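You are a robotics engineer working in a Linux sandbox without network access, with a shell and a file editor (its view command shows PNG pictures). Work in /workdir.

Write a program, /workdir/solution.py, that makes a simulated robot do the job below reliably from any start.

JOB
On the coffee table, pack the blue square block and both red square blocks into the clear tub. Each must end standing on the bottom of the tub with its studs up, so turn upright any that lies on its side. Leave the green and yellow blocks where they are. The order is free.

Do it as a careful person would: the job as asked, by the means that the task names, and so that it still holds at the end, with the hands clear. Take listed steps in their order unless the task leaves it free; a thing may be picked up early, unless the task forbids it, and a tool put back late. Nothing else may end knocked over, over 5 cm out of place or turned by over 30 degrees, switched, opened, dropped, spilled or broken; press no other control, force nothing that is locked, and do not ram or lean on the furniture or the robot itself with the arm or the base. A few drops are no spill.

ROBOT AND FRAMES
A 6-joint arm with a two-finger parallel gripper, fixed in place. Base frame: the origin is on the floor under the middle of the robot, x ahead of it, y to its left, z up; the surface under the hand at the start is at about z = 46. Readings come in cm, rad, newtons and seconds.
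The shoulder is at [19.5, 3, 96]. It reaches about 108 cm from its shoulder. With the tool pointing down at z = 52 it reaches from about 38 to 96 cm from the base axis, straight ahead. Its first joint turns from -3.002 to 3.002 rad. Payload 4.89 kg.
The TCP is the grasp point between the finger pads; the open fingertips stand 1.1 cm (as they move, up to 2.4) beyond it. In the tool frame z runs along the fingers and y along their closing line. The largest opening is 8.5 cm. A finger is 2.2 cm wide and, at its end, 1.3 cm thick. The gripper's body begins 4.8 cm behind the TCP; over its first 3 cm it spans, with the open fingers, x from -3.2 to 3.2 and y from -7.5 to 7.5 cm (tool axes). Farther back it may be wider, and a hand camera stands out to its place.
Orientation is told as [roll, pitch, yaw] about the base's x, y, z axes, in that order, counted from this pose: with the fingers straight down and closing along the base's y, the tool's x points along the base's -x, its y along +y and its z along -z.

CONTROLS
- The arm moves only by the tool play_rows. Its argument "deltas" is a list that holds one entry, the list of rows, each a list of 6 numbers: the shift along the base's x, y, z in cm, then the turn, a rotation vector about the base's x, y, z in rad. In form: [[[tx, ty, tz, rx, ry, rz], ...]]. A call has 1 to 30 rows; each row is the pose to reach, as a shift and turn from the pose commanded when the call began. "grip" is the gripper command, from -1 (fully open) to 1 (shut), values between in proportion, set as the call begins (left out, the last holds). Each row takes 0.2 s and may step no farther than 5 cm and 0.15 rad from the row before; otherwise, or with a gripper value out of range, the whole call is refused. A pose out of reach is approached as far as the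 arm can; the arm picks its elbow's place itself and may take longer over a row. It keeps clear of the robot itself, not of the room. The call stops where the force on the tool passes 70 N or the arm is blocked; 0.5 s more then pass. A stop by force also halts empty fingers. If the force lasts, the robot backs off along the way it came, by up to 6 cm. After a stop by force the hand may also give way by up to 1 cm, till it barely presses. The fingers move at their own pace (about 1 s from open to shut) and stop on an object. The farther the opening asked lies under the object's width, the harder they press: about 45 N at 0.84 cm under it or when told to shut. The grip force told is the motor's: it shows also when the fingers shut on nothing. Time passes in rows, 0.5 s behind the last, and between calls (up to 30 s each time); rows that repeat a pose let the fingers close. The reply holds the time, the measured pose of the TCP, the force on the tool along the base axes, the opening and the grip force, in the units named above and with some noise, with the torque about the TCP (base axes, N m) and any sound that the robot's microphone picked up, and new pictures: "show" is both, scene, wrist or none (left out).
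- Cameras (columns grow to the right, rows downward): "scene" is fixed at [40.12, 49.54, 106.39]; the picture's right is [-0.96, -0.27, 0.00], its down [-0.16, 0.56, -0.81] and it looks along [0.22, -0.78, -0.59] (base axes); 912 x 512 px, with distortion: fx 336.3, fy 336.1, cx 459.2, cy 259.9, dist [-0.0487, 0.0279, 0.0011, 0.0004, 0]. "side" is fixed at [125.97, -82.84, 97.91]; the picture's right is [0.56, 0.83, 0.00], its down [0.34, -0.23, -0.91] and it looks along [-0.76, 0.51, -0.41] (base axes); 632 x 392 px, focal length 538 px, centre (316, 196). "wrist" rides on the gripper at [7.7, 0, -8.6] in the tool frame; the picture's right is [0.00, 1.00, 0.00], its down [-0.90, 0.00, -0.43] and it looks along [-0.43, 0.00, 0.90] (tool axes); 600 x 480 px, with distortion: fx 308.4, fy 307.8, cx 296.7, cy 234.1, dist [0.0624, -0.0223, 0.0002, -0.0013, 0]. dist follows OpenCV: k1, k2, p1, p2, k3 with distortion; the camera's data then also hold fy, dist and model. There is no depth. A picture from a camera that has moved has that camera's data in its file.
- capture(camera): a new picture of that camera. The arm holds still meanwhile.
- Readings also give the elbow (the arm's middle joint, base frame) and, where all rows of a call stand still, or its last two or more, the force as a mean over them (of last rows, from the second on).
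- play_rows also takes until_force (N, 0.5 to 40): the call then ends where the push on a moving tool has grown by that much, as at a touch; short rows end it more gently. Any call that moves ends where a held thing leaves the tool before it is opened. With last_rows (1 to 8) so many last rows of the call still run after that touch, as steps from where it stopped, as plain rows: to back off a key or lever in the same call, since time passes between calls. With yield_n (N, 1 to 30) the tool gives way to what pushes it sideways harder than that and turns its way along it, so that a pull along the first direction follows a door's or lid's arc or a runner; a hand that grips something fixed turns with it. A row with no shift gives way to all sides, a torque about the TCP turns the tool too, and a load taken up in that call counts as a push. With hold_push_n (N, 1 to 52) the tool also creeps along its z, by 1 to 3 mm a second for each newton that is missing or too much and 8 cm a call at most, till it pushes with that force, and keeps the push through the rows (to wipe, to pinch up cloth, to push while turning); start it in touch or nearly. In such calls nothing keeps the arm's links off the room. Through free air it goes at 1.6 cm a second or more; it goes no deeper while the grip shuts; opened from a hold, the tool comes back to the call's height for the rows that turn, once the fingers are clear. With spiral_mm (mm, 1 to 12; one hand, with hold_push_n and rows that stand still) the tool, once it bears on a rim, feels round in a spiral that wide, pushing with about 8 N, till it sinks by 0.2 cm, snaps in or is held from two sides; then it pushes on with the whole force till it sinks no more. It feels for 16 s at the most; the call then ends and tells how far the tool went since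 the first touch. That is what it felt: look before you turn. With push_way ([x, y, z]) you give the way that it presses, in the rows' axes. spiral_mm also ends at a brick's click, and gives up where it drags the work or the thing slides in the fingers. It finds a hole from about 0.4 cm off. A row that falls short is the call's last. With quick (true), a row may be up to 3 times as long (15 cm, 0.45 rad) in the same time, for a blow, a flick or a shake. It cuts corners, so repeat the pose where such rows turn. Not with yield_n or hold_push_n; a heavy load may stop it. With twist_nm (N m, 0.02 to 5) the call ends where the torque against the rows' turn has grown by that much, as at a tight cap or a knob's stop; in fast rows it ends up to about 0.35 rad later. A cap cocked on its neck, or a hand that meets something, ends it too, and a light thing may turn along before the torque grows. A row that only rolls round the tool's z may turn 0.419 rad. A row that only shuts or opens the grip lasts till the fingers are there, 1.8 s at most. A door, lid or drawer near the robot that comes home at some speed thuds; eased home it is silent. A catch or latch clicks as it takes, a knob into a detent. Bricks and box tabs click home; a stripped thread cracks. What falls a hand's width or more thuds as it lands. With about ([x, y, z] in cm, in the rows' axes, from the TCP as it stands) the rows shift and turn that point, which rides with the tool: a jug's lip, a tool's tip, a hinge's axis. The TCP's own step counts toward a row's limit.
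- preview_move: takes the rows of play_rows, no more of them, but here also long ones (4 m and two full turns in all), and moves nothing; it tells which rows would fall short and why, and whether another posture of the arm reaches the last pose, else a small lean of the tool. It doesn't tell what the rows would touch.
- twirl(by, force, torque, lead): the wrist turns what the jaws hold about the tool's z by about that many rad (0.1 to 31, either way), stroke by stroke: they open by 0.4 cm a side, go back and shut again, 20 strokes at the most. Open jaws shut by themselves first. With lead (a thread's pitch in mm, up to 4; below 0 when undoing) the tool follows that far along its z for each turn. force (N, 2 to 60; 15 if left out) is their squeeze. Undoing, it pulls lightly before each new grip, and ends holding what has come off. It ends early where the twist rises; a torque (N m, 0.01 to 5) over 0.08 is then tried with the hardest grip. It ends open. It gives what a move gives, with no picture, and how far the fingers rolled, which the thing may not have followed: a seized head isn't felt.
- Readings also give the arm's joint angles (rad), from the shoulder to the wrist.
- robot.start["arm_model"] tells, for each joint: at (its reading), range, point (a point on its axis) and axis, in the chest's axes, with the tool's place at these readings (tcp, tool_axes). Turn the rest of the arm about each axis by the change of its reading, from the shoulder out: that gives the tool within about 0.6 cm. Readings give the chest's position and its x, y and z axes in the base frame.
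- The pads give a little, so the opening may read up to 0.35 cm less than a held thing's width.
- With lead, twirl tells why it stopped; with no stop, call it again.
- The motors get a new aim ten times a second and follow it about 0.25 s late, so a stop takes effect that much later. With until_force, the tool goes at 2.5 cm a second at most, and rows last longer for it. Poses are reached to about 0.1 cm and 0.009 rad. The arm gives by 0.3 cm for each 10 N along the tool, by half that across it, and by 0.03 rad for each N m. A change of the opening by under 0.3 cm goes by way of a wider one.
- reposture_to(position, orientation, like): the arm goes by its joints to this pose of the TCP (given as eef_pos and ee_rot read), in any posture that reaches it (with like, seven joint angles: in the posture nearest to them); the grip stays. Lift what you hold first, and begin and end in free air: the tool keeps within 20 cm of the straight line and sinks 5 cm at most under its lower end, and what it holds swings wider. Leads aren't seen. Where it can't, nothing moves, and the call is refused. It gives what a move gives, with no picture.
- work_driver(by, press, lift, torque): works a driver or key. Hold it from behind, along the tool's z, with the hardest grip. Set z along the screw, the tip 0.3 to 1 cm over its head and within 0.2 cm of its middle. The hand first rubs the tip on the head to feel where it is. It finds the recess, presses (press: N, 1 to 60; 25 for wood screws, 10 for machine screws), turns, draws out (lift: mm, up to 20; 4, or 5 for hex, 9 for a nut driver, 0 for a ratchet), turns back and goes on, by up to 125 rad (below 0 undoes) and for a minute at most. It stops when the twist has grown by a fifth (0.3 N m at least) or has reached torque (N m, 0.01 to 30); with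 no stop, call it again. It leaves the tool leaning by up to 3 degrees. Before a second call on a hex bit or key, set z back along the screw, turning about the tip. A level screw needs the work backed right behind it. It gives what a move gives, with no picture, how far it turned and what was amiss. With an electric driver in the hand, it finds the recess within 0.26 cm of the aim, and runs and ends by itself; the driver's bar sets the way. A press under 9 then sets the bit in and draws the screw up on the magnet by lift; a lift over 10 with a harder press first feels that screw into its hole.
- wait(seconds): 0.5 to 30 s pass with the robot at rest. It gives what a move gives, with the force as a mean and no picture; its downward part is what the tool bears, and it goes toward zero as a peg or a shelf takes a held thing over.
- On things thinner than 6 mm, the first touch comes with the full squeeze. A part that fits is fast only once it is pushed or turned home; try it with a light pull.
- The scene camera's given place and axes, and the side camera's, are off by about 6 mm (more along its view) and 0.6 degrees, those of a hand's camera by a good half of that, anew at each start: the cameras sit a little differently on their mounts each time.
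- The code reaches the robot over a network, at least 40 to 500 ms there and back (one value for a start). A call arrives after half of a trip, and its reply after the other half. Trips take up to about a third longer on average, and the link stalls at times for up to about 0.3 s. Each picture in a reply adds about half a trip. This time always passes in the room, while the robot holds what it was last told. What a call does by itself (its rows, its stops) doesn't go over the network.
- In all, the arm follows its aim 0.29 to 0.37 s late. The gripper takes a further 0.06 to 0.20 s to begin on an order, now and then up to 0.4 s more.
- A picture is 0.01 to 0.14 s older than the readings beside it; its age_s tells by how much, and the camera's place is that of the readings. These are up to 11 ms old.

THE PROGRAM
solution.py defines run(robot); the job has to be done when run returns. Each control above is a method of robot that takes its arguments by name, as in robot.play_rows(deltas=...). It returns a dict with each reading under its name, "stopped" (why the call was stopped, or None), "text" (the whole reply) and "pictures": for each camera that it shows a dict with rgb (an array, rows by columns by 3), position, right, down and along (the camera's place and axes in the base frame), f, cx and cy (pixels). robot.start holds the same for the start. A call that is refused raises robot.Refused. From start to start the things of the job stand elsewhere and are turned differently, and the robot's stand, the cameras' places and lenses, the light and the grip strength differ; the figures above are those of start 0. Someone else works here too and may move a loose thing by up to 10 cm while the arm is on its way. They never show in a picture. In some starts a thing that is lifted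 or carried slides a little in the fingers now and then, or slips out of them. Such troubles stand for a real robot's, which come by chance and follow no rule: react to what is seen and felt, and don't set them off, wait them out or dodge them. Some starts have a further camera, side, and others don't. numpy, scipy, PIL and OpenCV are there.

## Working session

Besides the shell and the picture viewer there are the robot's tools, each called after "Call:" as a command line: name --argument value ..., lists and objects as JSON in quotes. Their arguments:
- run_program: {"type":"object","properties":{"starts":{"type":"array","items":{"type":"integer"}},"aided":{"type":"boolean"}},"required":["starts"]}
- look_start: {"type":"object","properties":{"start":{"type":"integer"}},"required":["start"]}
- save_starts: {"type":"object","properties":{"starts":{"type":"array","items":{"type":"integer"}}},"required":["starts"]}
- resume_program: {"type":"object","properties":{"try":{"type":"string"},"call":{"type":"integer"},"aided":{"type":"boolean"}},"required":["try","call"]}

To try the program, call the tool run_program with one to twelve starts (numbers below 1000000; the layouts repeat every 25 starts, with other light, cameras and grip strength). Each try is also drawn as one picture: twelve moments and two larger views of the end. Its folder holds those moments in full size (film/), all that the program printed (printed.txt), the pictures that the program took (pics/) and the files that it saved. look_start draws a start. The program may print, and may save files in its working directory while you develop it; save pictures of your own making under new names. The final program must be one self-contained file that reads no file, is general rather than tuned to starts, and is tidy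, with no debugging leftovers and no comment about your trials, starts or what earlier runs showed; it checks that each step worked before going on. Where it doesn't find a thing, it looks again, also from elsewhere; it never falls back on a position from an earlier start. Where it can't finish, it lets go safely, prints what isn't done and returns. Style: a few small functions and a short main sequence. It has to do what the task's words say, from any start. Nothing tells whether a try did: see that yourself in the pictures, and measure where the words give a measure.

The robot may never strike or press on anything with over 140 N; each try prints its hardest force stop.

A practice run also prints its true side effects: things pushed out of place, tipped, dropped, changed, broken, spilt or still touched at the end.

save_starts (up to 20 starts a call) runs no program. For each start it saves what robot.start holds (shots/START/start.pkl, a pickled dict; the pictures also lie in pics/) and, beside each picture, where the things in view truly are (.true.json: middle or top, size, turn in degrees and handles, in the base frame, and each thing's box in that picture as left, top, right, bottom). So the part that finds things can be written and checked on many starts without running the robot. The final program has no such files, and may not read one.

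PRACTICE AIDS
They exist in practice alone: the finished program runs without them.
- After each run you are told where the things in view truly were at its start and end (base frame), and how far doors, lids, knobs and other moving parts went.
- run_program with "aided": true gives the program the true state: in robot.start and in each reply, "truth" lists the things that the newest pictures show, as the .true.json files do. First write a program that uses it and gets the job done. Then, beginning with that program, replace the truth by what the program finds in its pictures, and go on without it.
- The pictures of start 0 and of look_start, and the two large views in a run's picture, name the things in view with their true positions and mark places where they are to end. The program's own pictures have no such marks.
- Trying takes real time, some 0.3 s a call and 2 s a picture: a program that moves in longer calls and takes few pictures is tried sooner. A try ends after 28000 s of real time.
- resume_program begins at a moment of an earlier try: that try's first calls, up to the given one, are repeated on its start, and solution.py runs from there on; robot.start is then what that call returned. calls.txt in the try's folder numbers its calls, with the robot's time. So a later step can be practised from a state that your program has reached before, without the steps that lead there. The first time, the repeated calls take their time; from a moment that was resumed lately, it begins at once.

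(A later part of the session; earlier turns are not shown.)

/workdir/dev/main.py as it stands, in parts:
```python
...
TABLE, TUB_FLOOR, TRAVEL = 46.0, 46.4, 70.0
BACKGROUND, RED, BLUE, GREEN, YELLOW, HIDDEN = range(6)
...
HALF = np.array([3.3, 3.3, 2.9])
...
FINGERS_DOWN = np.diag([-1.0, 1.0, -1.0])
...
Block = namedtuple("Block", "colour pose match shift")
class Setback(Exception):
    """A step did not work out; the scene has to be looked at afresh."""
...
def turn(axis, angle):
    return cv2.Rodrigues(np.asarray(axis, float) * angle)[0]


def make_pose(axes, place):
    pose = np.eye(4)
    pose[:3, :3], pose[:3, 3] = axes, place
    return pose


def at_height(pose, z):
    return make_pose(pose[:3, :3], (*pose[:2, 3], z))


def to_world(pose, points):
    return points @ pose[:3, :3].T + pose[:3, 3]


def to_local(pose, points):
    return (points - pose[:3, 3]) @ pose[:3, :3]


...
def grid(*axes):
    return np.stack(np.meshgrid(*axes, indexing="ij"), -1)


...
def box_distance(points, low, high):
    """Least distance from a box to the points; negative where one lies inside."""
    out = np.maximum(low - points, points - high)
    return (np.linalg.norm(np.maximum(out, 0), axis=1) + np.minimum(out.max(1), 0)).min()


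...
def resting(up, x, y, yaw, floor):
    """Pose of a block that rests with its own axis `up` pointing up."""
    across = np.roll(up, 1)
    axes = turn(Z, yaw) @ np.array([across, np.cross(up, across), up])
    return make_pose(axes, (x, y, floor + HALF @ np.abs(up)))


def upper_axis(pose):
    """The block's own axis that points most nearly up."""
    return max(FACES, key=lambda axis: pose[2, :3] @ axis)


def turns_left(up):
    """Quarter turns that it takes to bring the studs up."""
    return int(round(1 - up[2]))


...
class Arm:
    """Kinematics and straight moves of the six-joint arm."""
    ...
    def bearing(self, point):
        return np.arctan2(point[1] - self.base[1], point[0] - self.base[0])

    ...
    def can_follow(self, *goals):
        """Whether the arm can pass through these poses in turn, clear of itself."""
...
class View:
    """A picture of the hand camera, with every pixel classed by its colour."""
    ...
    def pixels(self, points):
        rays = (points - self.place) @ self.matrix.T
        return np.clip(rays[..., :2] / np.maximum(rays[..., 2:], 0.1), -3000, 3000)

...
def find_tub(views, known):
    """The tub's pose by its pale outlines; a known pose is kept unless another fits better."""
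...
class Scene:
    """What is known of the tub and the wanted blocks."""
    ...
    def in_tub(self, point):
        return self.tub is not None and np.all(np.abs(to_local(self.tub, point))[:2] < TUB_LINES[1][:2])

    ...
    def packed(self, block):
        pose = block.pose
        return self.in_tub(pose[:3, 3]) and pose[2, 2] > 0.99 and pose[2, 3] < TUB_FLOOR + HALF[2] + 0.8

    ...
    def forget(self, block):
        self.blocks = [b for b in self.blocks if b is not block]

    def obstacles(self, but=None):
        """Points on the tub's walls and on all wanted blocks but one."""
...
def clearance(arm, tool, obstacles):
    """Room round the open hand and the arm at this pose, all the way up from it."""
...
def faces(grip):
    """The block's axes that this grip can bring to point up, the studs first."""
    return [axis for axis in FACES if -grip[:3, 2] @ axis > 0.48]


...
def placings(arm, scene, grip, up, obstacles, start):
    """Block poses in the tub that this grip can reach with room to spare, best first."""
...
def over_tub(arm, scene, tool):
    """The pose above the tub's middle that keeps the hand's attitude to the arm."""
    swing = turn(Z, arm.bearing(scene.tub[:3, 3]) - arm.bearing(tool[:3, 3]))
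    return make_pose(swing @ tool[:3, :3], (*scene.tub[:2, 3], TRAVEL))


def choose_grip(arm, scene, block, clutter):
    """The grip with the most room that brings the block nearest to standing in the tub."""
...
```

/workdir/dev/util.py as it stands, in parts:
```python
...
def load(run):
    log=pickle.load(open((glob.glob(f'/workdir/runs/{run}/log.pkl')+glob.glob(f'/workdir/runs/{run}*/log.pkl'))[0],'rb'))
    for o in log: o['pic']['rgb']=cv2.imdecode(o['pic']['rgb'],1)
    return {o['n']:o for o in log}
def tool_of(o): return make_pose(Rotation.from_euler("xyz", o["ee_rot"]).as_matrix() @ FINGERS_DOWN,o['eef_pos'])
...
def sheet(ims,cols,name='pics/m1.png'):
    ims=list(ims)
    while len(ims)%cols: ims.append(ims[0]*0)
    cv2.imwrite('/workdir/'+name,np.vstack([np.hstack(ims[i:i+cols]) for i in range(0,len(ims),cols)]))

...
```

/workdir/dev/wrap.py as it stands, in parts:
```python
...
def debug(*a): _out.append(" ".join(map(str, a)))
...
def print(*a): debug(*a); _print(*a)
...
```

Call:
save_starts --starts '[85,86,87,88,89,100,101,102,103,104,105,106,107,108,109,110,111,112,113,114]'

```text
shots/85: start.pkl, pics/000_scene.true.json, pics/000_wrist.true.json, pics/000_side.true.json
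shots/86: start.pkl, pics/000_scene.true.json, pics/000_wrist.true.json, pics/000_side.true.json
shots/87: start.pkl, pics/000_scene.true.json, pics/000_wrist.true.json, pics/000_side.true.json
shots/88: start.pkl, pics/000_scene.true.json, pics/000_wrist.true.json, pics/000_side.true.json
shots/89: start.pkl, pics/000_scene.true.json, pics/000_wrist.true.json, pics/000_side.true.json
shots/100: start.pkl, pics/000_scene.true.json, pics/000_wrist.true.json, pics/000_side.true.json
shots/101: start.pkl, pics/000_scene.true.json, pics/000_wrist.true.json, pics/000_side.true.json
shots/102: start.pkl, pics/000_scene.true.json, pics/000_wrist.true.json, pics/000_side.true.json
shots/103: start.pkl, pics/000_scene.true.json, pics/000_wrist.true.json, pics/000_side.true.json
shots/104: start.pkl, pics/000_scene.true.json, pics/000_wrist.true.json, pics/000_side.true.json
shots/105: start.pkl, pics/000_scene.true.json, pics/000_wrist.true.json, pics/000_side.true.json
shots/106: start.pkl, pics/000_scene.true.json, pics/000_wrist.true.json, pics/000_side.true.json
shots/107: start.pkl, pics/000_scene.true.json, pics/000_wrist.true.json, pics/000_side.true.json
shots/108: start.pkl, pics/000_scene.true.json, pics/000_wrist.true.json, pics/000_side.true.json
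shots/109: start.pkl, pics/000_scene.true.json, pics/000_wrist.true.json, pics/000_side.true.json
shots/110: start.pkl, pics/000_scene.true.json, pics/000_wrist.true.json, pics/000_side.true.json
shots/111: start.pkl, pics/000_scene.true.json, pics/000_wrist.true.json, pics/000_side.true.json
shots/112: start.pkl, pics/000_scene.true.json, pics/000_wrist.true.json, pics/000_side.true.json
shots/113: start.pkl, pics/000_scene.true.json, pics/000_wrist.true.json, pics/000_side.true.json
shots/114: start.pkl, pics/000_scene.true.json, pics/000_wrist.true.json, pics/000_side.true.json
```

```bash
cd /workdir/dev && cat > t10.py <<'EOF'
from util import *
import os,json
rows=[];ims={}
last=[]; main.debug=lambda *a: last.append(a)
for n in sorted(map(int,os.listdir('/workdir/shots'))):
    s=pickle.load(open(f'/workdir/shots/{n}/start.pkl','rb')); p=s['pictures']['wrist']
    v=View(p,tool_of(s),s['width'],np.zeros(2)); rgb=p['rgb'].astype(float)
    T=[t for t in json.load(open(f'/workdir/shots/{n}/pics/000_wrist.true.json')) if t['name']=='table tub']
    c=T[0]['centre']; u,w=v.pixels(np.array([c[0],c[1],46.4])).astype(int)
    patch=rgb[max(w-12,0):w+12,max(u-12,0):u+12].reshape(-1,3); m=np.median(patch,0)
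    g=cv2.cvtColor(p['rgb'],cv2.COLOR_RGB2GRAY).astype(np.float32)
    noise=np.median(np.abs(g-cv2.blur(g,(3,3)))); sharp=np.percentile(np.abs(cv2.Laplacian(cv2.GaussianBlur(g,(0,0),.7),-1)),99.5)/g.mean()
    tub=find_tub([v],None); a=last[-1]
    rows.append((n,m.mean(),m[0]/m[1],m[2]/m[1],noise,sharp,np.linalg.norm(a[1]-c[:2]),a[3]/max(a[4],1),s['eef_pos'][0],s['eef_pos'][1],c[0],c[1]))
    ims[n]=(p['rgb'],v.labels)
R=np.array(rows); pickle.dump((R,ims),open('light.pkl','wb'))
np.set_printoptions(suppress=True,linewidth=200,precision=2)
for k,name in enumerate('bright r/g b/g noise sharp tuberr ratio'.split(),1):
    o=R[np.argsort(R[:,k])]; print(name,[(int(r[0]),round(float(r[k]),2)) for r in o[:4]],'..',round(np.median(o[:,k]),2),'..',[(int(r[0]),round(float(r[k]),2)) for r in o[-4:]])
print(sorted({(int(r[0])%25,*map(float,r[10:].round(0))) for r in R}))
EOF
python3 t10.py
```

```text
Traceback (most recent call last):
  File "/workdir/dev/t10.py", line 8, in <module>
    T=[t for t in json.load(open(f'/workdir/shots/{n}/pics/000_wrist.true.json')) if t['name']=='table tub']
                                                                                     ~^^^^^^^^
TypeError: string indices must be integers, not 'str'
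```

```bash
cd /workdir/dev && head -c 300 ../shots/25/pics/000_wrist.true.json; echo; sed -i "s/000_wrist.true.json')) if/000_wrist.true.json'))['things'] if/" t10.py; python3 t10.py
```

```text
{"time_s": 0.0, "things": [{"name": "square block", "centre": [77.7, -9.5, 49.3], "size": [6.6, 6.6, 5.8], "yaw": -152.0, "tilt": 90, "foot_top_z": [46.0, 52.6], "box": [194, 357, 261, 431]}, {"name": "tub", "top": [46.1, -44.1, 46.4], "size": [37.7, 49.7], "yaw": -138.0}, {"name": "square block", "Traceback (most recent call last):
  File "/workdir/dev/t10.py", line 9, in <module>
    c=T[0]['centre']; u,w=v.pixels(np.array([c[0],c[1],46.4])).astype(int)
      ~^^^
IndexError: list index out of range
```

```bash
cd /workdir/dev && python3 - <<'EOF'
s=open('t10.py').read()
s=s.replace("T=[t for t in json.load(open(f'/workdir/shots/{n}/pics/000_wrist.true.json'))['things'] if","T=[t for cam in ('wrist','scene','side') for t in json.load(open(f'/workdir/shots/{n}/pics/000_{cam}.true.json'))['things'] if")
s=s.replace("patch=rgb[max(w-12,0):w+12,max(u-12,0):u+12].reshape(-1,3)","patch=rgb[:330].reshape(-1,3)")
open('t10.py','w').write(s)
EOF
python3 t10.py
```

```text
Traceback (most recent call last):
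  File "/workdir/dev/t10.py", line 9, in <module>
    c=T[0]['centre']; u,w=v.pixels(np.array([c[0],c[1],46.4])).astype(int)
      ~^^^
IndexError: list index out of range
```

```bash
cd /workdir/dev && python3 - <<'EOF'
s=open('t10.py').read()
s=s.replace("if t['name']=='table tub']","if t['name'] in ('table tub','tub')]").replace("c=T[0]['centre'];","c=T[0].get('centre') or T[0]['top'] if T else [0,0];")
open('t10.py','w').write(s)
EOF
python3 t10.py
```

```text
bright [(57, 72.0), (32, 78.67), (109, 78.67), (5, 80.67)] .. 103.33 .. [(56, 143.0), (27, 143.0), (103, 150.0), (12, 159.33)]
r/g [(27, 1.01), (50, 1.02), (37, 1.04), (28, 1.05)] .. 1.31 .. [(26, 1.51), (62, 1.51), (63, 1.53), (84, 1.57)]
b/g [(63, 0.42), (104, 0.45), (30, 0.46), (59, 0.46)] .. 0.57 .. [(54, 0.84), (28, 0.86), (9, 0.88), (27, 0.89)]
noise [(36, 0.56), (38, 0.56), (50, 0.56), (28, 0.56)] .. 0.67 .. [(3, 1.0), (31, 1.0), (51, 1.11), (63, 1.11)]
sharp [(12, 0.16), (112, 0.18), (35, 0.18), (26, 0.18)] .. 0.28 .. [(111, 0.39), (51, 0.39), (107, 0.4), (109, 0.42)]
tuberr [(28, 0.1), (87, 0.13), (0, 0.15), (113, 0.17)] .. 0.99 .. [(101, 77.12), (26, 78.86), (86, 80.43), (30, 97.13)]
ratio [(57, 0.09), (83, 0.1), (30, 0.1), (33, 0.11)] .. 0.45 .. [(50, 0.6), (89, 0.61), (78, 0.64), (60, 0.64)]
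[(0, 46.0, -44.0), (1, 43.0, -48.0), (2, 46.0, -44.0), (3, 43.0, -48.0), (4, 47.0, -48.0), (5, 39.0, -44.0), (6, 43.0, -48.0), (7, 43.0, -48.0), (8, 57.0, 8.0), (9, 45.0, -52.0), (10, 43.0, -48.0), (11, 43.0, -48.0), (12, 43.0, -48.0), (13, 50.0, -41.0), (14, 46.0, -44.0)]
```

```bash
cd /workdir/dev && python3 - <<'EOF'
from util import *
R,ims=pickle.load(open('light.pkl','rb'))
pal=np.array([[0,0,0],[0,0,255],[255,0,0],[0,255,0],[0,255,255],[128,128,128]],'u1')
out=[]
for n in (57,32,109,103,27,50,28,63,84,104,112,51):
    rgb,lab=ims[n]; a=cv2.resize(rgb[...,::-1],(300,240),interpolation=cv2.INTER_AREA); cv2.putText(a,str(n),(5,22),0,.8,(255,255,255),2)
    out.append(np.hstack([a,cv2.resize(pal[lab],(300,240),interpolation=cv2.INTER_NEAREST)]))
sheet(out,3)
EOF
```

```text
(no output)
```

View /workdir/pics/m1.png

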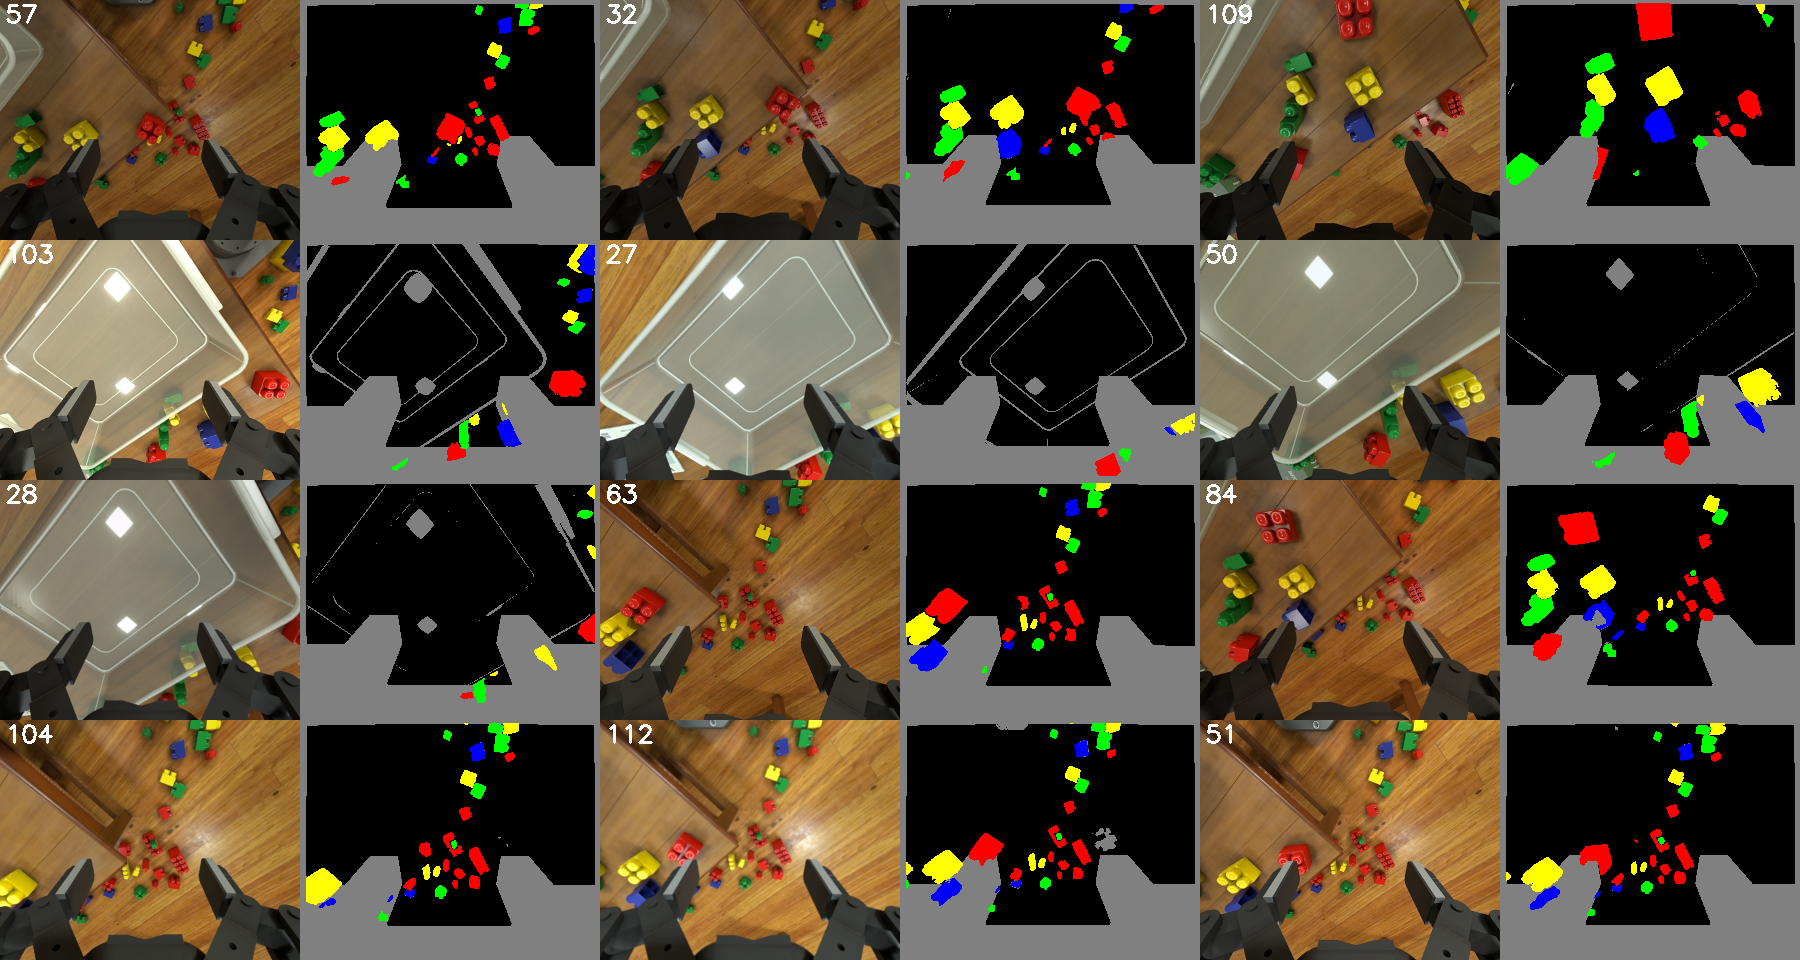

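```bash
cd /workdir && cat > dev/summ.py <<'EOF'
import sys,glob,re,numpy as np
for d in sorted(glob.glob(f'/workdir/runs/{sys.argv[1]}_start*'),key=lambda d:int(d.split('start')[1])):
    try: T=open(d+'/debug.txt').read()
    except FileNotFoundError: continue
    f=[(float(m),float(g)) for m,g in re.findall(r'fit \w+ \[.*?\] \[.*?\] ([\d.]+) \[.*?\] margin (-?[\d.]+)',T)]
    good=[x for x in f if x[0]>.75]; bad=[x[0] for x in f if x[0]<=.75]
    g=lambda p:[float(x) for x in re.findall(p,T)]
    ll=g(r'last look ([\d.]+)')
    print(d.split('/')[-1],'fits',len(good),'low m',sorted(x[0] for x in good)[:2],'low margin',sorted(x[1] for x in good)[:3],'bad',sorted(bad)[-2:],'last',min([x for x in ll if x>.5]),'placed',min(g(r'placed ([\d.]+)')),'room',min(g(r'room (-?[\d.]+)')),min(g(r'goal .*\] (-?[\d.]+)')),'picks',len(ll),'prev',T.count('preview:'))
EOF
python3 dev/summ.py 005
```

```text
005_start2 fits 12 low m [0.96, 0.962] low margin [2.8, 3.0, 3.3] bad [] last 0.976 placed 0.954 room 1.46 2.0 picks 4 prev 0
005_start3 fits 19 low m [0.952, 0.964] low margin [2.3, 2.8, 3.1] bad [] last 0.966 placed 0.954 room 1.3 0.8 picks 7 prev 0
005_start6 fits 11 low m [0.951, 0.96] low margin [3.3, 3.6, 3.7] bad [] last 0.961 placed 0.951 room 1.54 0.8 picks 4 prev 0
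005_start7 fits 9 low m [0.955, 0.959] low margin [2.0, 2.8, 3.2] bad [] last 0.958 placed 0.951 room 1.41 0.8 picks 3 prev 0
005_start10 fits 9 low m [0.958, 0.959] low margin [3.0, 3.3, 3.9] bad [] last 0.977 placed 0.964 room 1.51 0.8 picks 3 prev 0
005_start12 fits 9 low m [0.949, 0.952] low margin [0.0, 1.6, 1.7] bad [] last 0.953 placed 0.973 room 1.25 0.8 picks 3 prev 0
005_start13 fits 11 low m [0.951, 0.954] low margin [2.4, 3.3, 3.5] bad [] last 0.95 placed 0.954 room 1.04 2.6 picks 4 prev 0
005_start14 fits 13 low m [0.927, 0.932] low margin [1.0, 1.0, 2.1] bad [] last 0.939 placed 0.98 room 1.43 2.6 picks 5 prev 0
```

Call:
run_program --starts '[57,109,103,27,63,84,112,51,33,58,28,54]' --aided true

```text
start 57: the program ran to its end; ended at 313 s after 108 calls; force stops 0; side effects: none; picture: runs/009_start57/film.png
truly, at the start (base frame, cm): square block middle [74.1, -13.0, 49.3], turned -152.0 degrees; tub top [42.6, -47.7, 46.4], turned -138.0 degrees; square block middle [86.4, -32.0, 49.3], turned 159.0 degrees; square block middle [61.1, 9.1, 48.9], turned 152.0 degrees; square block middle [63.8, -12.0, 48.9], turned -149.0 degrees
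truly, at the end (base frame, cm): square block middle [33.3, -37.0, 49.3], turned 43.0 degrees; tub top [42.6, -47.7, 46.4], turned -138.0 degrees; square block middle [46.5, -64.7, 49.3], turned 133.0 degrees; square block middle [54.6, -46.8, 49.3], turned -137.0 degrees; table tub middle [42.6, -47.7, 53.1], turned -138.0 degrees
truly, parts that move: grey notebook cover turns from 0 (shut) to 178 (open) degrees: -0 at the start, -0 to -0 on the way, -0 at the end; white magazine cover turns from 0 (shut) to 178 (open) degrees: -0 at the start, -0 to -0 on the way, -0 at the end
All three blocks stand in the tub, studs up.
real 426 cpu 36

start 109: the program ran to its end; ended at 275 s after 101 calls; force stops 0; side effects: none; picture: runs/009_start109/film.png
truly, at the start (base frame, cm): square block middle [74.1, -13.0, 49.3], turned -152.0 degrees; tub top [45.0, -52.5, 46.4], turned 48.0 degrees; square block middle [86.4, -32.0, 49.3], turned 159.0 degrees; square block middle [50.3, -14.4, 48.9], turned 8.0 degrees; square block middle [63.8, -12.0, 48.9], turned -149.0 degrees; one-stud block middle [72.2, -29.6, 52.9], turned 177.0 degrees; two-stud block middle [64.5, -26.9, 48.9], turned -154.0 degrees; one-stud block middle [58.7, -26.9, 47.6], turned -160.0 degrees; two-stud block middle [70.6, -29.5, 48.9], turned 177.0 degrees
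truly, at the end (base frame, cm): square block middle [44.2, -63.9, 49.3], turned 138.0 degrees; tub top [45.0, -52.5, 46.4], turned 48.0 degrees; square block middle [61.6, -55.4, 49.3], turned -110.0 degrees; square block middle [33.1, -53.8, 49.3], turned -42.0 degrees; table tub middle [45.0, -52.5, 53.1], turned 48.0 degrees; one-stud block middle [72.2, -29.6, 52.9], turned 177.0 degrees; square block middle [89.7, -56.1, 48.9], turned -141.0 degrees
truly, parts that move: grey notebook cover turns from 0 (shut) to 178 (open) degrees: -0 at the start, -0 to -0 on the way, -0 at the end; white magazine cover turns from 0 (shut) to 178 (open) degrees: -0 at the start, -0 to -0 on the way, -0 at the end
All three blocks stand in the tub, studs up.
real 386 cpu 36

start 103: the program ran to its end; ended at 294 s after 111 calls; force stops 0; side effects: none; picture: runs/009_start103/film.png
truly, at the start (base frame, cm): square block middle [74.1, -13.0, 49.3], turned -152.0 degrees; tub top [42.6, -47.7, 46.4], turned -138.0 degrees; square block middle [86.4, -32.0, 49.3], turned 159.0 degrees; square block middle [52.8, 1.8, 48.9], turned -178.0 degrees; table tub middle [42.6, -47.7, 53.1], turned -138.0 degrees; one-stud block middle [58.7, -26.9, 47.6], turned -160.0 degrees; two-stud block middle [64.5, -26.9, 48.9], turned -154.0 degrees
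truly, at the end (base frame, cm): square block middle [41.4, -59.0, 49.3], turned 133.0 degrees; tub top [42.6, -47.7, 46.4], turned -138.0 degrees; square block middle [60.0, -52.4, 49.3], turned -48.0 degrees; square block middle [32.9, -36.4, 49.3], turned -47.0 degrees; table tub middle [42.6, -47.7, 53.1], turned -138.0 degrees; one-stud block middle [72.2, -29.6, 52.9], turned 177.0 degrees; two-stud block middle [70.6, -29.5, 48.9], turned 177.0 degrees; two-stud block middle [64.5, -26.9, 48.9], turned -154.0 degrees; one-stud block middle [58.7, -26.9, 47.6], turned -160.0 degrees; square block middle [89.7, -56.1, 48.9], turned -141.0 degrees
truly, parts that move: grey notebook cover turns from 0 (shut) to 178 (open) degrees: -0 at the start, -0 to -0 on the way, -0 at the end; white magazine cover turns from 0 (shut) to 178 (open) degrees: -0 at the start, -0 to -0 on the way, -0 at the end
All three blocks stand in the tub, studs up.
real 419 cpu 38

start 27: the program ran to its end; ended at 397 s after 136 calls; force stops 0; side effects: none; picture: runs/009_start27/film.png
truly, at the start (base frame, cm): square block middle [77.7, -9.5, 49.3], turned -152.0 degrees; tub top [46.1, -44.1, 46.4], turned -138.0 degrees; square block middle [89.9, -28.4, 49.3], turned 159.0 degrees; square block middle [69.4, 8.1, 48.9], turned 80.0 degrees; table tub middle [46.1, -44.1, 53.1], turned -138.0 degrees
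truly, at the end (base frame, cm): square block middle [34.7, -44.5, 49.3], turned 133.0 degrees; tub top [46.1, -44.1, 46.4], turned -138.0 degrees; square block middle [43.0, -26.4, 49.3], turned -50.0 degrees; square block middle [56.7, -54.9, 49.3], turned 43.0 degrees; table tub middle [46.1, -44.1, 53.1], turned -138.0 degrees; one-stud block middle [75.8, -26.1, 52.9], turned 177.0 degrees; two-stud block middle [74.1, -26.0, 48.9], turned 177.0 degrees; two-stud block middle [68.0, -23.4, 48.9], turned -154.0 degrees; one-stud block middle [62.3, -23.4, 47.6], turned -160.0 degrees
truly, parts that move: white magazine cover turns from 0 (shut) to 178 (open) degrees: -0 at the start, -0 to -0 on the way, -0 at the end; grey notebook cover turns from 0 (shut) to 178 (open) degrees: -0 at the start, -0 to -0 on the way, -0 at the end
All three blocks stand in the tub, studs up.
real 525 cpu 53

start 63: the program ran to its end; ended at 402 s after 148 calls; force stops 0; side effects: none; picture: runs/009_start63/film.png
truly, at the start (base frame, cm): square block middle [81.2, -6.0, 49.3], turned -152.0 degrees; tub top [49.6, -40.6, 46.4], turned -138.0 degrees; square block middle [93.4, -24.9, 49.3], turned 159.0 degrees; square block middle [63.6, 4.5, 48.9], turned 46.0 degrees
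truly, at the end (base frame, cm): square block middle [37.8, -41.4, 49.3], turned 132.0 degrees; tub top [49.6, -40.6, 46.4], turned -138.0 degrees; square block middle [46.1, -23.6, 49.3], turned -47.0 degrees; square block middle [59.7, -51.7, 49.3], turned 43.0 degrees; table tub middle [49.6, -40.6, 53.1], turned -138.0 degrees; one-stud block middle [79.3, -22.6, 52.9], turned 177.0 degrees; two-stud block middle [77.7, -22.5, 48.9], turned 177.0 degrees; two-stud block middle [71.6, -19.9, 48.9], turned -154.0 degrees; one-stud block middle [65.8, -19.8, 47.6], turned -160.0 degrees
truly, parts that move: white magazine cover turns from 0 (shut) to 178 (open) degrees: -0 at the start, -0 to -0 on the way, -0 at the end; grey notebook cover turns from 0 (shut) to 178 (open) degrees: -0 at the start, -0 to -0 on the way, -0 at the end
Looking again: the block is no longer where it was
All three blocks stand in the tub, studs up.
real 532 cpu 57

start 84: the program ran to its end; ended at 279 s after 102 calls; force stops 0; side effects: none; picture: runs/009_start84/film.png
truly, at the start (base frame, cm): square block middle [74.1, -13.0, 49.3], turned -152.0 degrees; tub top [45.0, -52.5, 46.4], turned 48.0 degrees; square block middle [86.4, -32.0, 49.3], turned 159.0 degrees; square block middle [50.3, -14.4, 48.9], turned 8.0 degrees; square block middle [63.8, -12.0, 48.9], turned -149.0 degrees; two-stud block middle [64.5, -26.9, 48.9], turned -154.0 degrees; one-stud block middle [58.7, -26.9, 47.6], turned -160.0 degrees; one-stud block middle [72.2, -29.7, 52.9], turned 177.0 degrees
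truly, at the end (base frame, cm): square block middle [33.7, -42.2, 49.3], turned 48.0 degrees; tub top [45.0, -52.5, 46.4], turned 48.0 degrees; square block middle [38.8, -58.9, 49.3], turned 137.0 degrees; square block middle [55.9, -62.3, 49.3], turned -42.0 degrees; table tub middle [45.0, -52.5, 53.1], turned 48.0 degrees
truly, parts that move: white magazine cover turns from 0 (shut) to 178 (open) degrees: -0 at the start, -0 to -0 on the way, -0 at the end; grey notebook cover turns from 0 (shut) to 178 (open) degrees: -0 at the start, -0 to -0 on the way, -0 at the end
All three blocks stand in the tub, studs up.
real 361 cpu 32

start 112: the program ran to its end; ended at 469 s after 153 calls; force stops 0; side effects: none; picture: runs/009_start112/film.png
truly, at the start (base frame, cm): square block middle [74.1, -13.0, 49.3], turned -152.0 degrees; tub top [42.6, -47.7, 46.4], turned -138.0 degrees; square block middle [86.4, -32.0, 49.3], turned 159.0 degrees; square block middle [58.0, 2.1, 48.9], turned 140.0 degrees
truly, at the end (base frame, cm): square block middle [40.9, -58.8, 49.3], turned 132.0 degrees; tub top [42.6, -47.7, 46.4], turned -138.0 degrees; square block middle [59.4, -51.9, 49.3], turned -137.0 degrees; square block middle [32.4, -36.1, 49.3], turned -138.0 degrees; table tub middle [42.6, -47.7, 53.1], turned -138.0 degrees; one-stud block middle [72.2, -29.6, 52.9], turned 177.0 degrees; two-stud block middle [70.6, -29.5, 48.9], turned 177.0 degrees; two-stud block middle [64.5, -26.9, 48.9], turned -154.0 degrees; one-stud block middle [58.7, -26.9, 47.6], turned -160.0 degrees
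truly, parts that move: grey notebook cover turns from 0 (shut) to 178 (open) degrees: -0 at the start, -0 to -0 on the way, -0 at the end
Looking again: a move ended early (stopped in row 9: the held thing left the tool; the commanded pose is now the measured one)
All three blocks stand in the tub, studs up.
real 576 cpu 57

start 51: the program ran to its end; ended at 2100 s after 829 calls; force stops 0; side effects: none; picture: runs/009_start51/film.png
truly, at the start (base frame, cm): square block middle [74.1, -13.0, 49.3], turned -152.0 degrees; tub top [42.6, -47.7, 46.4], turned -138.0 degrees; square block middle [86.4, -32.0, 49.3], turned 159.0 degrees; square block middle [58.6, 4.2, 48.9], turned 7.0 degrees
truly, at the end (base frame, cm): square block middle [31.0, -47.9, 49.3], turned 110.0 degrees; tub top [42.6, -47.7, 46.4], turned -138.0 degrees; square block middle [42.8, -47.3, 49.3], turned 20.0 degrees; square block middle [52.9, -58.5, 49.3], turned -48.0 degrees; table tub middle [42.6, -47.7, 53.1], turned -138.0 degrees; one-stud block middle [58.7, -26.9, 47.6], turned -160.0 degrees; two-stud block middle [64.5, -26.9, 48.9], turned -154.0 degrees; two-stud block middle [70.6, -29.5, 48.9], turned 177.0 degrees; one-stud block middle [72.2, -29.6, 52.9], turned 177.0 degrees; square block middle [63.8, -12.0, 48.9], turned -149.0 degrees
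truly, parts that move: grey notebook cover turns from 0 (shut) to 178 (open) degrees: -0 at the start, -0 to -0 on the way, -0 at the end
Looking again: a move ended early (stopped in row 8: the held thing left the tool; the commanded pose is now the measured one)
Not seen standing in the tub: a red block
real 2917 cpu 364

start 33: the program ran to its end; ended at 283 s after 101 calls; force stops 0; side effects: none; picture: runs/009_start33/film.png
truly, at the start (base frame, cm): square block middle [86.0, -31.7, 49.3], turned 118.0 degrees; tub top [56.6, 8.5, 46.4], turned -49.0 degrees; square block middle [67.0, -43.9, 49.3], turned 69.0 degrees; square block middle [93.8, -11.4, 48.9], turned 154.0 degrees; one-stud block middle [69.3, -29.8, 52.9], turned 87.0 degrees; square block middle [42.8, -47.2, 48.9], turned 129.0 degrees; two-stud block middle [69.4, -28.2, 48.9], turned 87.0 degrees; two-stud block middle [72.0, -22.1, 48.9], turned 116.0 degrees; one-stud block middle [72.1, -16.3, 47.6], turned 110.0 degrees
truly, at the end (base frame, cm): square block middle [45.2, -1.6, 49.3], turned 130.0 degrees; tub top [56.6, 8.5, 46.4], turned -49.0 degrees; square block middle [50.7, 15.2, 49.3], turned 130.0 degrees; square block middle [67.9, 18.1, 49.3], turned 131.0 degrees; table tub middle [56.6, 8.5, 53.1], turned -49.0 degrees; one-stud block middle [72.1, -16.3, 47.6], turned 110.0 degrees; two-stud block middle [72.0, -22.1, 48.9], turned 116.0 degrees; one-stud block middle [69.3, -29.8, 52.9], turned 87.0 degrees; two-stud block middle [69.4, -28.2, 48.9], turned 87.0 degrees; square block middle [87.0, -21.4, 48.9], turned 121.0 degrees
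truly, parts that move: near table drawer slides from 0 (shut) to 320 (open) mm: 0 at the start, 0 to 0 on the way, 0 at the end; grey notebook cover turns from 0 (shut) to 178 (open) degrees: -0 at the start, -0 to -0 on the way, -0 at the end
All three blocks stand in the tub, studs up.
real 368 cpu 35

start 58: the program ran to its end; ended at 293 s after 101 calls; force stops 0; side effects: none; picture: runs/009_start58/film.png
truly, at the start (base frame, cm): square block middle [86.0, -31.7, 49.3], turned 118.0 degrees; tub top [56.6, 8.5, 46.4], turned -49.0 degrees; square block middle [67.0, -43.9, 49.3], turned 69.0 degrees; square block middle [93.8, -11.4, 48.9], turned 154.0 degrees; one-stud block middle [69.3, -29.8, 52.9], turned 87.0 degrees; two-stud block middle [69.4, -28.2, 48.9], turned 87.0 degrees; two-stud block middle [72.0, -22.1, 48.9], turned 116.0 degrees; one-stud block middle [72.1, -16.3, 47.6], turned 110.0 degrees; square block middle [42.8, -47.2, 48.9], turned 129.0 degrees; table tub middle [56.6, 8.5, 53.1], turned -49.0 degrees
truly, at the end (base frame, cm): square block middle [45.4, -1.4, 49.3], turned 130.0 degrees; tub top [56.6, 8.5, 46.4], turned -49.0 degrees; square block middle [51.1, 15.3, 49.3], turned 130.0 degrees; square block middle [68.2, 18.1, 49.3], turned 130.0 degrees; table tub middle [56.6, 8.5, 53.1], turned -49.0 degrees; one-stud block middle [72.1, -16.3, 47.6], turned 110.0 degrees; two-stud block middle [72.0, -22.1, 48.9], turned 116.0 degrees; one-stud block middle [69.3, -29.8, 52.9], turned 87.0 degrees; two-stud block middle [69.4, -28.2, 48.9], turned 87.0 degrees; square block middle [87.0, -21.4, 48.9], turned 121.0 degrees
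truly, parts that move: grey notebook cover turns from 0 (shut) to 178 (open) degrees: -0 at the start, -0 to -0 on the way, -0 at the end
All three blocks stand in the tub, studs up.
real 379 cpu 33

start 28: the program ran to its end; ended at 537 s after 189 calls; force stops 0; side effects: none; picture: runs/009_start28/film.png
truly, at the start (base frame, cm): square block middle [74.1, -13.0, 49.3], turned -152.0 degrees; tub top [42.6, -47.7, 46.4], turned -138.0 degrees; square block middle [86.4, -32.0, 49.3], turned 159.0 degrees; square block middle [52.8, 1.8, 48.9], turned -178.0 degrees; table tub middle [42.6, -47.7, 53.1], turned -138.0 degrees; one-stud block middle [58.7, -26.9, 47.6], turned -160.0 degrees; two-stud block middle [64.5, -26.9, 48.9], turned -154.0 degrees; near table drawer middle [45.9, -48.7, 34.7], slid to 0.0 (shut 0.0, open 32.0); one-stud block middle [72.2, -29.6, 52.9], turned 177.0 degrees; two-stud block middle [70.6, -29.5, 48.9], turned 177.0 degrees
truly, at the end (base frame, cm): square block middle [41.0, -59.1, 49.3], turned 133.0 degrees; tub top [42.6, -47.7, 46.4], turned -138.0 degrees; square block middle [59.5, -52.5, 49.3], turned -138.0 degrees; square block middle [32.4, -36.5, 49.3], turned 132.0 degrees; table tub middle [42.6, -47.7, 53.1], turned -138.0 degrees; one-stud block middle [72.2, -29.6, 52.9], turned 177.0 degrees; two-stud block middle [70.6, -29.5, 48.9], turned 177.0 degrees; two-stud block middle [64.5, -26.9, 48.9], turned -154.0 degrees; one-stud block middle [58.7, -26.9, 47.6], turned -160.0 degrees
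truly, parts that move: near table drawer slides from 0 (shut) to 320 (open) mm: 0 at the start, 0 to 0 on the way, 0 at the end; grey notebook cover turns from 0 (shut) to 178 (open) degrees: -0 at the start, -0 to -0 on the way, -0 at the end
Looking again: a move ended early (stopped in row 10: the held thing left the tool; the commanded pose is now the measured one)
All three blocks stand in the tub, studs up.
real 651 cpu 72

start 54: the program ran to its end; ended at 877 s after 304 calls; force stops 0; side effects: none; picture: runs/009_start54/film.png
truly, at the start (base frame, cm): square block middle [81.2, -13.0, 49.3], turned -152.0 degrees; tub top [46.6, -48.0, 46.4], turned 41.0 degrees; square block middle [93.4, -32.0, 49.3], turned 159.0 degrees; square block middle [74.9, 1.2, 48.9], turned 93.0 degrees; table tub middle [46.6, -48.0, 53.1], turned 41.0 degrees; one-stud block middle [65.8, -26.9, 47.6], turned -160.0 degrees
truly, at the end (base frame, cm): square block middle [29.9, -41.9, 49.3], turned 41.0 degrees; tub top [46.6, -48.0, 46.4], turned 41.0 degrees; square block middle [50.0, -65.5, 49.3], turned 154.0 degrees; square block middle [46.8, -47.5, 49.3], turned -160.0 degrees; table tub middle [46.6, -48.0, 53.1], turned 41.0 degrees
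truly, parts that move: grey notebook cover turns from 0 (shut) to 178 (open) degrees: -0 at the start, -0 to -0 on the way, -0 at the end
Looking again: the block is no longer where it was
Looking again: a move ended early (stopped in row 13: the held thing left the tool; the commanded pose is now the measured one)
Looking again: a move ended early (stopped in row 10: the held thing left the tool; the commanded pose is now the measured one)
All three blocks stand in the tub, studs up.
real 1101 cpu 114
```

```bash
cd /workdir && python3 dev/summ.py 009; grep -v "   tub" runs/009_start51/debug.txt | cut -c1-135 | sed -n '28,85p'
```

```text
009_start27 fits 12 low m [0.965, 0.971] low margin [1.6, 2.1, 3.1] bad [] last 0.977 placed 0.948 room 1.42 2.0 picks 4 prev 0
009_start28 fits 17 low m [0.936, 0.943] low margin [2.7, 3.3, 3.5] bad [] last 0.917 placed 0.903 room 1.09 2.1 picks 6 prev 0
009_start33 fits 9 low m [0.919, 0.924] low margin [0.9, 2.0, 2.9] bad [] last 0.912 placed 0.934 room 1.5 2.1 picks 3 prev 0
009_start51 fits 63 low m [0.908, 0.92] low margin [0.5, 0.7, 2.7] bad [] last 0.85 placed 0.864 room 1.11 3.2 picks 24 prev 0
009_start54 fits 26 low m [0.845, 0.845] low margin [0.4, 1.3, 1.9] bad [] last 0.867 placed 0.83 room 1.48 1.1 picks 9 prev 0
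009_start57 fits 9 low m [0.909, 0.911] low margin [1.2, 2.1, 2.4] bad [] last 0.821 placed 0.857 room 1.31 0.8 picks 3 prev 0
009_start58 fits 9 low m [0.939, 0.956] low margin [1.8, 2.7, 3.4] bad [] last 0.959 placed 0.987 room 1.65 2.1 picks 3 prev 0
009_start63 fits 13 low m [0.967, 0.967] low margin [3.2, 3.2, 3.3] bad [] last 0.982 placed 0.964 room 1.28 2.0 picks 5 prev 0
009_start84 fits 9 low m [0.954, 0.957] low margin [2.7, 3.3, 3.7] bad [] last 0.949 placed 0.95 room 1.18 0.8 picks 3 prev 0
009_start103 fits 9 low m [0.953, 0.956] low margin [3.0, 3.2, 3.2] bad [] last 0.917 placed 0.934 room 1.46 0.8 picks 3 prev 0
009_start109 fits 9 low m [0.944, 0.95] low margin [1.5, 2.7, 3.2] bad [] last 0.96 placed 0.957 room 1.46 3.2 picks 3 prev 0
009_start112 fits 12 low m [0.942, 0.953] low margin [2.5, 3.4, 3.5] bad [] last 0.929 placed 0.935 room 1.13 2.1 picks 5 prev 0
   touch True -0.02 [-0.2, -0.5, -0.2]
   placed 0.98
   fit red [ 86.35 -31.92  49.3 ] [-0.36 -0.93  0.  ] 0.963 [ 0.01 -0.01] margin 4.3 free 0.1 [-0.04  0.01  0.01]
   grip 1.49 room 4.71 up [0. 0. 1.] lean 38 axial 0.0 cam 0.62 [(1.5, 0, 4.7), (1.4, 0, 4.7), (1.1, 0, 4.7), (1.1, 0, 4.7), (0.9, 1, 4
      [53] fit error [-0.05  0.08  0.  ] -0.1 tilt 90
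   last look 0.942
   width 6.54 [0.4, -0.4, 0.2] 43.7
      [61] stopped: stopped in row 8: the held thing left the tool; the commanded pose is now the measured one 0.0 [69.67, -37.9, 69.99
      [61] ['heard: thud']
Looking again: a move ended early (stopped in row 8: the held thing left the tool; the commanded pose is now the measured one)
   fit blue [ 31.09 -47.8   49.3 ] [0. 0. 1.] 0.984 [0.08 0.13] margin 2.7 free 0.5 [-0.16  0.11  0.03]
   fit red [ 52.8  -58.21  49.3 ] [0. 0. 1.] 0.967 [ 0.07 -0.05] margin 3.3 free 0.5 [-0.17  0.02 -0.04]
   fit red [ 78.5  -38.57  48.9 ] [ 0.  0. -1.] 0.92 [0.1  0.21] margin 0.7 free 0.8 [-0.51 -0.06 -0.09]
   fit red [ 78.37 -38.43  48.9 ] [ 0.  0. -1.] 0.908 [-0.04  0.04] margin 0.5 free 0.4 [-0.05  0.06  0.09]
   grip -0.01 room 2.89 up [-0. -0. -1.] lean 0 axial 0.0 cam 0.0 [(-0.0, 2, 2.9), (-0.0, 2, 2.3), (-0.1, 2, 3.3), (-0.1, 2, 2.9), (-0.
      [76] fit error [-0.03  0.07  0.  ] -0.6 tilt 180
   last look 0.939
   width 6.57 [-0.3, -0.3, 0.3] 42.8
      [83] true slide [-0.09  0.04  0.77] tilt 180 expected 180
   held [-0.06  0.07  0.96  0.04] 0.976 6.57
   goal [ 42.7 -47.3  49.3] [ 0.  0. -1.] 3.9
      [85] true slide [-0.14 -0.03  0.75] tilt 180 expected 180
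   held [-0.16  0.08  0.96  0.04] 0.986 6.57
      [86] stopped: stopped in row 12: the force on the tool changed by as much  6.57 [42.67, -47.31, 51.27] [0.7, -0.5, -0.2]
   touch True 0.77 [0.7, -0.5, -0.2]
   placed 0.962
   fit blue [ 31.02 -47.76  49.3 ] [0. 0. 1.] 0.994 [ 0.03 -0.07] margin 3.0 free 0.0 [0.01 0.   0.01]
   fit red [ 42.77 -47.22  49.3 ] [ 0.  0. -1.] 0.969 [0.05 0.05] margin 3.0 free 0.0 [-0.01 -0.   -0.  ]
   fit red [ 52.75 -58.35  49.3 ] [0. 0. 1.] 0.987 [ 0.03 -0.04] margin 4.3 free 0.0 [0.01 0.01 0.  ]
   grip -0.04 room 4.02 up [-0. -0. -1.] lean 0 axial 0.0 cam 0.0 [(0.6, 1, 2.6), (0.6, 1, 2.3), (0.6, 1, 2.8), (0.6, 1, 1.8), (0.6, 1,
      [95] fit error [-0.03  0.08  0.  ] -0.6 tilt 180
   last look 0.958
   width 6.54 [-0.1, 0.6, 0.5] 43.2
      [103] true slide [ 0.08 -0.02 -0.07] tilt 179 expected 180
   held [-0.04  0.12  0.19  0.01] 0.995 6.54
   goal [ 42.7 -47.3  49.3] [ 0.  0. -1.] 4.0
      [105] true slide [ 0.04  0.06 -0.07] tilt 180 expected 180
   held [-0.07  0.17  0.16  0.02] 0.99 6.54
      [106] stopped: stopped in row 15: the force on the tool changed by as much  6.54 [42.71, -47.3, 50.46] [0.2, 0.3, 0.4]
   touch True -0.04 [0.2, 0.3, 0.4]
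   placed 0.958
   fit blue [ 31.01 -47.75  49.3 ] [0. 0. 1.] 0.993 [ 0.   -0.12] margin 2.9 free 0.0 [-0.01  0.02  0.  ]
   fit red [ 42.66 -47.24  49.3 ] [ 0.  0. -1.] 0.97 [-0.02 -0.02] margin 3.0 free 0.2 [-0.03  0.01  0.01]
   fit red [ 52.76 -58.35  49.3 ] [0. 0. 1.] 0.989 [-0.03 -0.07] margin 4.1 free 0.0 [0. 0. 0.]
   grip -0.05 room 4.05 up [-0. -0. -1.] lean 0 axial 0.0 cam 0.0 [(0.6, 1, 2.6), (0.6, 1, 2.3), (0.6, 1, 2.9), (0.6, 1, 1.9), (0.5, 1,
      [115] fit error [-0.04  0.06  0.  ] -0.4 tilt 180
   last look 0.96
   width 6.56 [0.5, 0.3, -0.4] 43.2
      [122] true slide [ 0.1  -0.02  0.05] tilt 180 expected 180
   held [0.03 0.01 0.26 0.03] 0.994 6.56
   goal [ 42.7 -47.3  49.3] [ 0.  0. -1.] 4.0
      [124] true slide [0.03 0.04 0.1 ] tilt 179 expected 180
   held [ 0.03 -0.02  0.23  0.02] 0.994 6.56
      [125] stopped: stopped in row 14: the force on the tool changed by as much  6.56 [42.79, -47.37, 50.56] [-0.2, -0.4, 0.7]
   touch True 0.06 [-0.2, -0.4, 0.7]
   placed 0.957
   fit blue [ 31.01 -47.77  49.3 ] [0. 0. 1.] 0.994 [-0.   -0.12] margin 2.9 free 0.1 [-0.04  0.02  0.  ]
   fit red [ 42.78 -47.25  49.3 ] [ 0.  0. -1.] 0.969 [-0.    0.02] margin 2.9 free 0.1 [-0.02 -0.03  0.  ]
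```

```bash
cd /workdir/dev && cat > sim.py <<'EOF'
from util import *
import json
main.debug=lambda *a: None
class Fake:
    def __init__(s,st): s.start=st
    def preview_move(s,deltas): return {}
def world(n):
    st=pickle.load(open(f'/workdir/shots/{n}/start.pkl','rb')); T=[]
    for cam in ('wrist','scene','side'):
        for t in json.load(open(f'/workdir/shots/{n}/pics/000_{cam}.true.json'))['things']:
            if t not in T: T.append(t)
    arm=Arm(Fake(st)); sc=Scene()
    t=[t for t in T if t['name']=='tub'][0]; sc.tub=make_pose(turn(Z,np.radians(t['yaw'])),(*t['top'][:2],0))
    lying=[t for t in T if t['name']=='square block' and t['tilt']>45]
    # table frame from the lying blue block
    ref={-152:0,118:-90}; 
    b=[t for t in lying if round(t['yaw']) in ref][0]
    F=make_pose(turn(Z,np.radians(ref[round(b['yaw'])])),(*b['centre'][:2],0))@make_pose(np.eye(3),(-74.1,13,0))
    cl=[]
    for c,sz,yaw in [((63.8,-12,48.9),(6.6,6.6,5.8),-149),((58.7,-26.9,47.6),(3.3,5.8,3.3),-160),((64.5,-26.9,48.9),(6.6,3.3,5.8),-154),((72.2,-29.6,52.9),(3.3,3.3,5.8),177),((70.6,-29.5,48.9),(6.6,3.3,5.8),177),((89.7,-56.1,48.9),(6.6,6.6,5.8),-141)]:
        cl.append(to_world(F@make_pose(turn(Z,np.radians(yaw)),c),grid(*(np.arange(-h/2-.2,h/2+.3,.7) for h in sz)).reshape(-1,3)))
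    return arm,sc,F,np.vstack(cl)
def set_pose(arm,pose):
    arm.reading=dict(arm.reading,eef_pos=pose[:3,3],ee_rot=Rotation.from_matrix(pose[:3,:3]@FINGERS_DOWN).as_euler('xyz'))
def step(arm,sc,b,cl):
    p=b.pose[:3,3]; set_pose(arm,make_pose(turn(Z,arm.bearing(p))@FINGERS_DOWN,(*(arm.base[:2]+.6*(p-arm.base)[:2]/np.linalg.norm((p-arm.base)[:2])*100),75)))
    grip=choose_grip(arm,sc,b,cl[np.abs(cl[:,:2]-p[:2]).max(1)<24]); room=clearance(arm,b.pose@grip,np.vstack([sc.obstacles(but=b),cl]))
    sc.forget(b); set_pose(arm,over_tub(arm,sc,b.pose@grip)); obs=sc.obstacles()
    for up in faces(grip):
        for q in placings(arm,sc,grip,up,obs,arm.pose):
            if arm.can_follow(at_height(q@grip,TRAVEL),q@grip):
                nb=b._replace(pose=q); sc.blocks.append(nb); return nb,room
    raise Setback('no place')
def solve(arm,sc,b,cl,limit=5):
    sc.blocks.append(b); h=[]
    for k in range(limit):
        if sc.packed(b): return True,h
        try: b,room=step(arm,sc,b,cl)
        except Setback as e: return False,h+[str(e)[:8]]
        h.append((turns_left(upper_axis(b.pose)),round(float(room),1)))
    return bool(sc.packed(b)),h
def scenario(seed):
    rng=np.random.default_rng(seed); n=[0,1,4,5,8,9,13][seed%7]
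    arm,sc,F,cl=world(n)
    first=[F@resting(Z,58,3,rng.uniform(0,6),TABLE),F@make_pose(turn(Z,np.radians(-152))@turn(X,-np.pi/2),(74.1,-13,49.3))]
    for pose in first[:rng.choice([0,1,2,2])]: ok,h=solve(arm,sc,Block(RED,pose,1,0),cl)
    while True:
        up=[X,X,X,-Z,-Z,Z][rng.integers(6)]; yaw=rng.uniform(0,6.3)
        if rng.random()<.5: where='tub'; pose=sc.tub@resting(up,rng.uniform(-15,15),rng.uniform(-21,21),yaw,TUB_FLOOR)
        else: where='table'; pose=F@resting(up,rng.uniform(52,95),rng.uniform(-45,-3),yaw,TABLE)
        if where=='table' and (sc.in_tub(pose[:3,3]) or (to_local(F,pose[:3,3])[:2]-(74.1,-13))@np.array([np.cos(.73),np.sin(.73)])>7): continue
        if where=='tub' and up[2]==1: continue
        if box_distance(to_local(pose,np.vstack([sc.obstacles(),cl])),-HALF,HALF)>0.2: break
    return n,where,arm,sc,F,cl,Block(BLUE,pose,1,0)
def case(seed):
    n,where,arm,sc,F,cl,b=scenario(seed); k=len(sc.blocks); t0=time.time()
    ok,h=solve(arm,sc,b,cl)
    return seed,n,where,k,turns_left(upper_axis(b.pose)),to_local(sc.tub if where=='tub' else F,b.pose[:3,3])[:2].round().tolist(),ok,h,round(time.time()-t0)
if __name__=='__main__':
    from multiprocessing import Pool
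    R=Pool(2).map(case,range(int(sys.argv[1]),int(sys.argv[2])),1); pickle.dump(R,open('sim.pkl','wb'))
    for w in ('table','tub'):
        for t in (0,1,2):
            r=[x for x in R if x[2]==w and x[4]==t]
            if r: print(w,t,sum(x[6] for x in r),'/',len(r),'steps',np.mean([len(x[7]) for x in r if x[6]]).round(1),'tight',sum(x[6] and x[7][0][1]<0.2 for x in r),'time',max(x[8] for x in r))
    for x in [x for x in R if not x[6]][:25]: print(*x)
EOF
export OMP_NUM_THREADS=1; time python3 sim.py 0 100
```

```text
table 0 8 / 8 steps 1.0 tight 1 time 2
table 1 24 / 24 steps 1.7 tight 0 time 4
table 2 9 / 14 steps 2.4 tight 0 time 49
tub 1 32 / 32 steps 1.5 tight 1 time 4
tub 2 18 / 22 steps 2.1 tight 0 time 49
6 13 tub 2 2 [-9.0, -0.0] False [(2, 2.7), (2, 2.6), (2, 5.2), (2, 2.4), (2, 2.3)] 49
13 13 table 2 2 [94.0, -33.0] False ['no grip '] 0
15 1 table 2 2 [92.0, -44.0] False ['no grip '] 0
41 13 table 2 2 [89.0, -30.0] False [(2, 6.0), (2, 4.9), (2, 2.6), (2, 5.2), (2, 2.4)] 48
55 13 tub 2 2 [-0.0, -7.0] False [(2, 3.1), (2, 2.6), (2, 5.2), (2, 2.4), (2, 2.3)] 43
61 9 table 2 2 [71.0, -3.0] False [(2, 4.5), (2, 2.6), (2, 5.2), (2, 2.3), (2, 2.6)] 49
62 13 tub 2 2 [-6.0, -16.0] False [(2, 3.5), (2, 2.6), (2, 5.2), (2, 2.4), (2, 2.3)] 41
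65 4 tub 2 2 [13.0, 4.0] False [(2, 1.3), (2, 2.5), (2, 2.6), (2, 5.2), (2, 2.3)] 43
69 13 table 2 2 [72.0, -11.0] False [(2, 2.0), (2, 2.6), (2, 5.2), (2, 2.4), (2, 2.3)] 40
real	6m44.703s
user	13m13.882s
sys	0m0.668s
```

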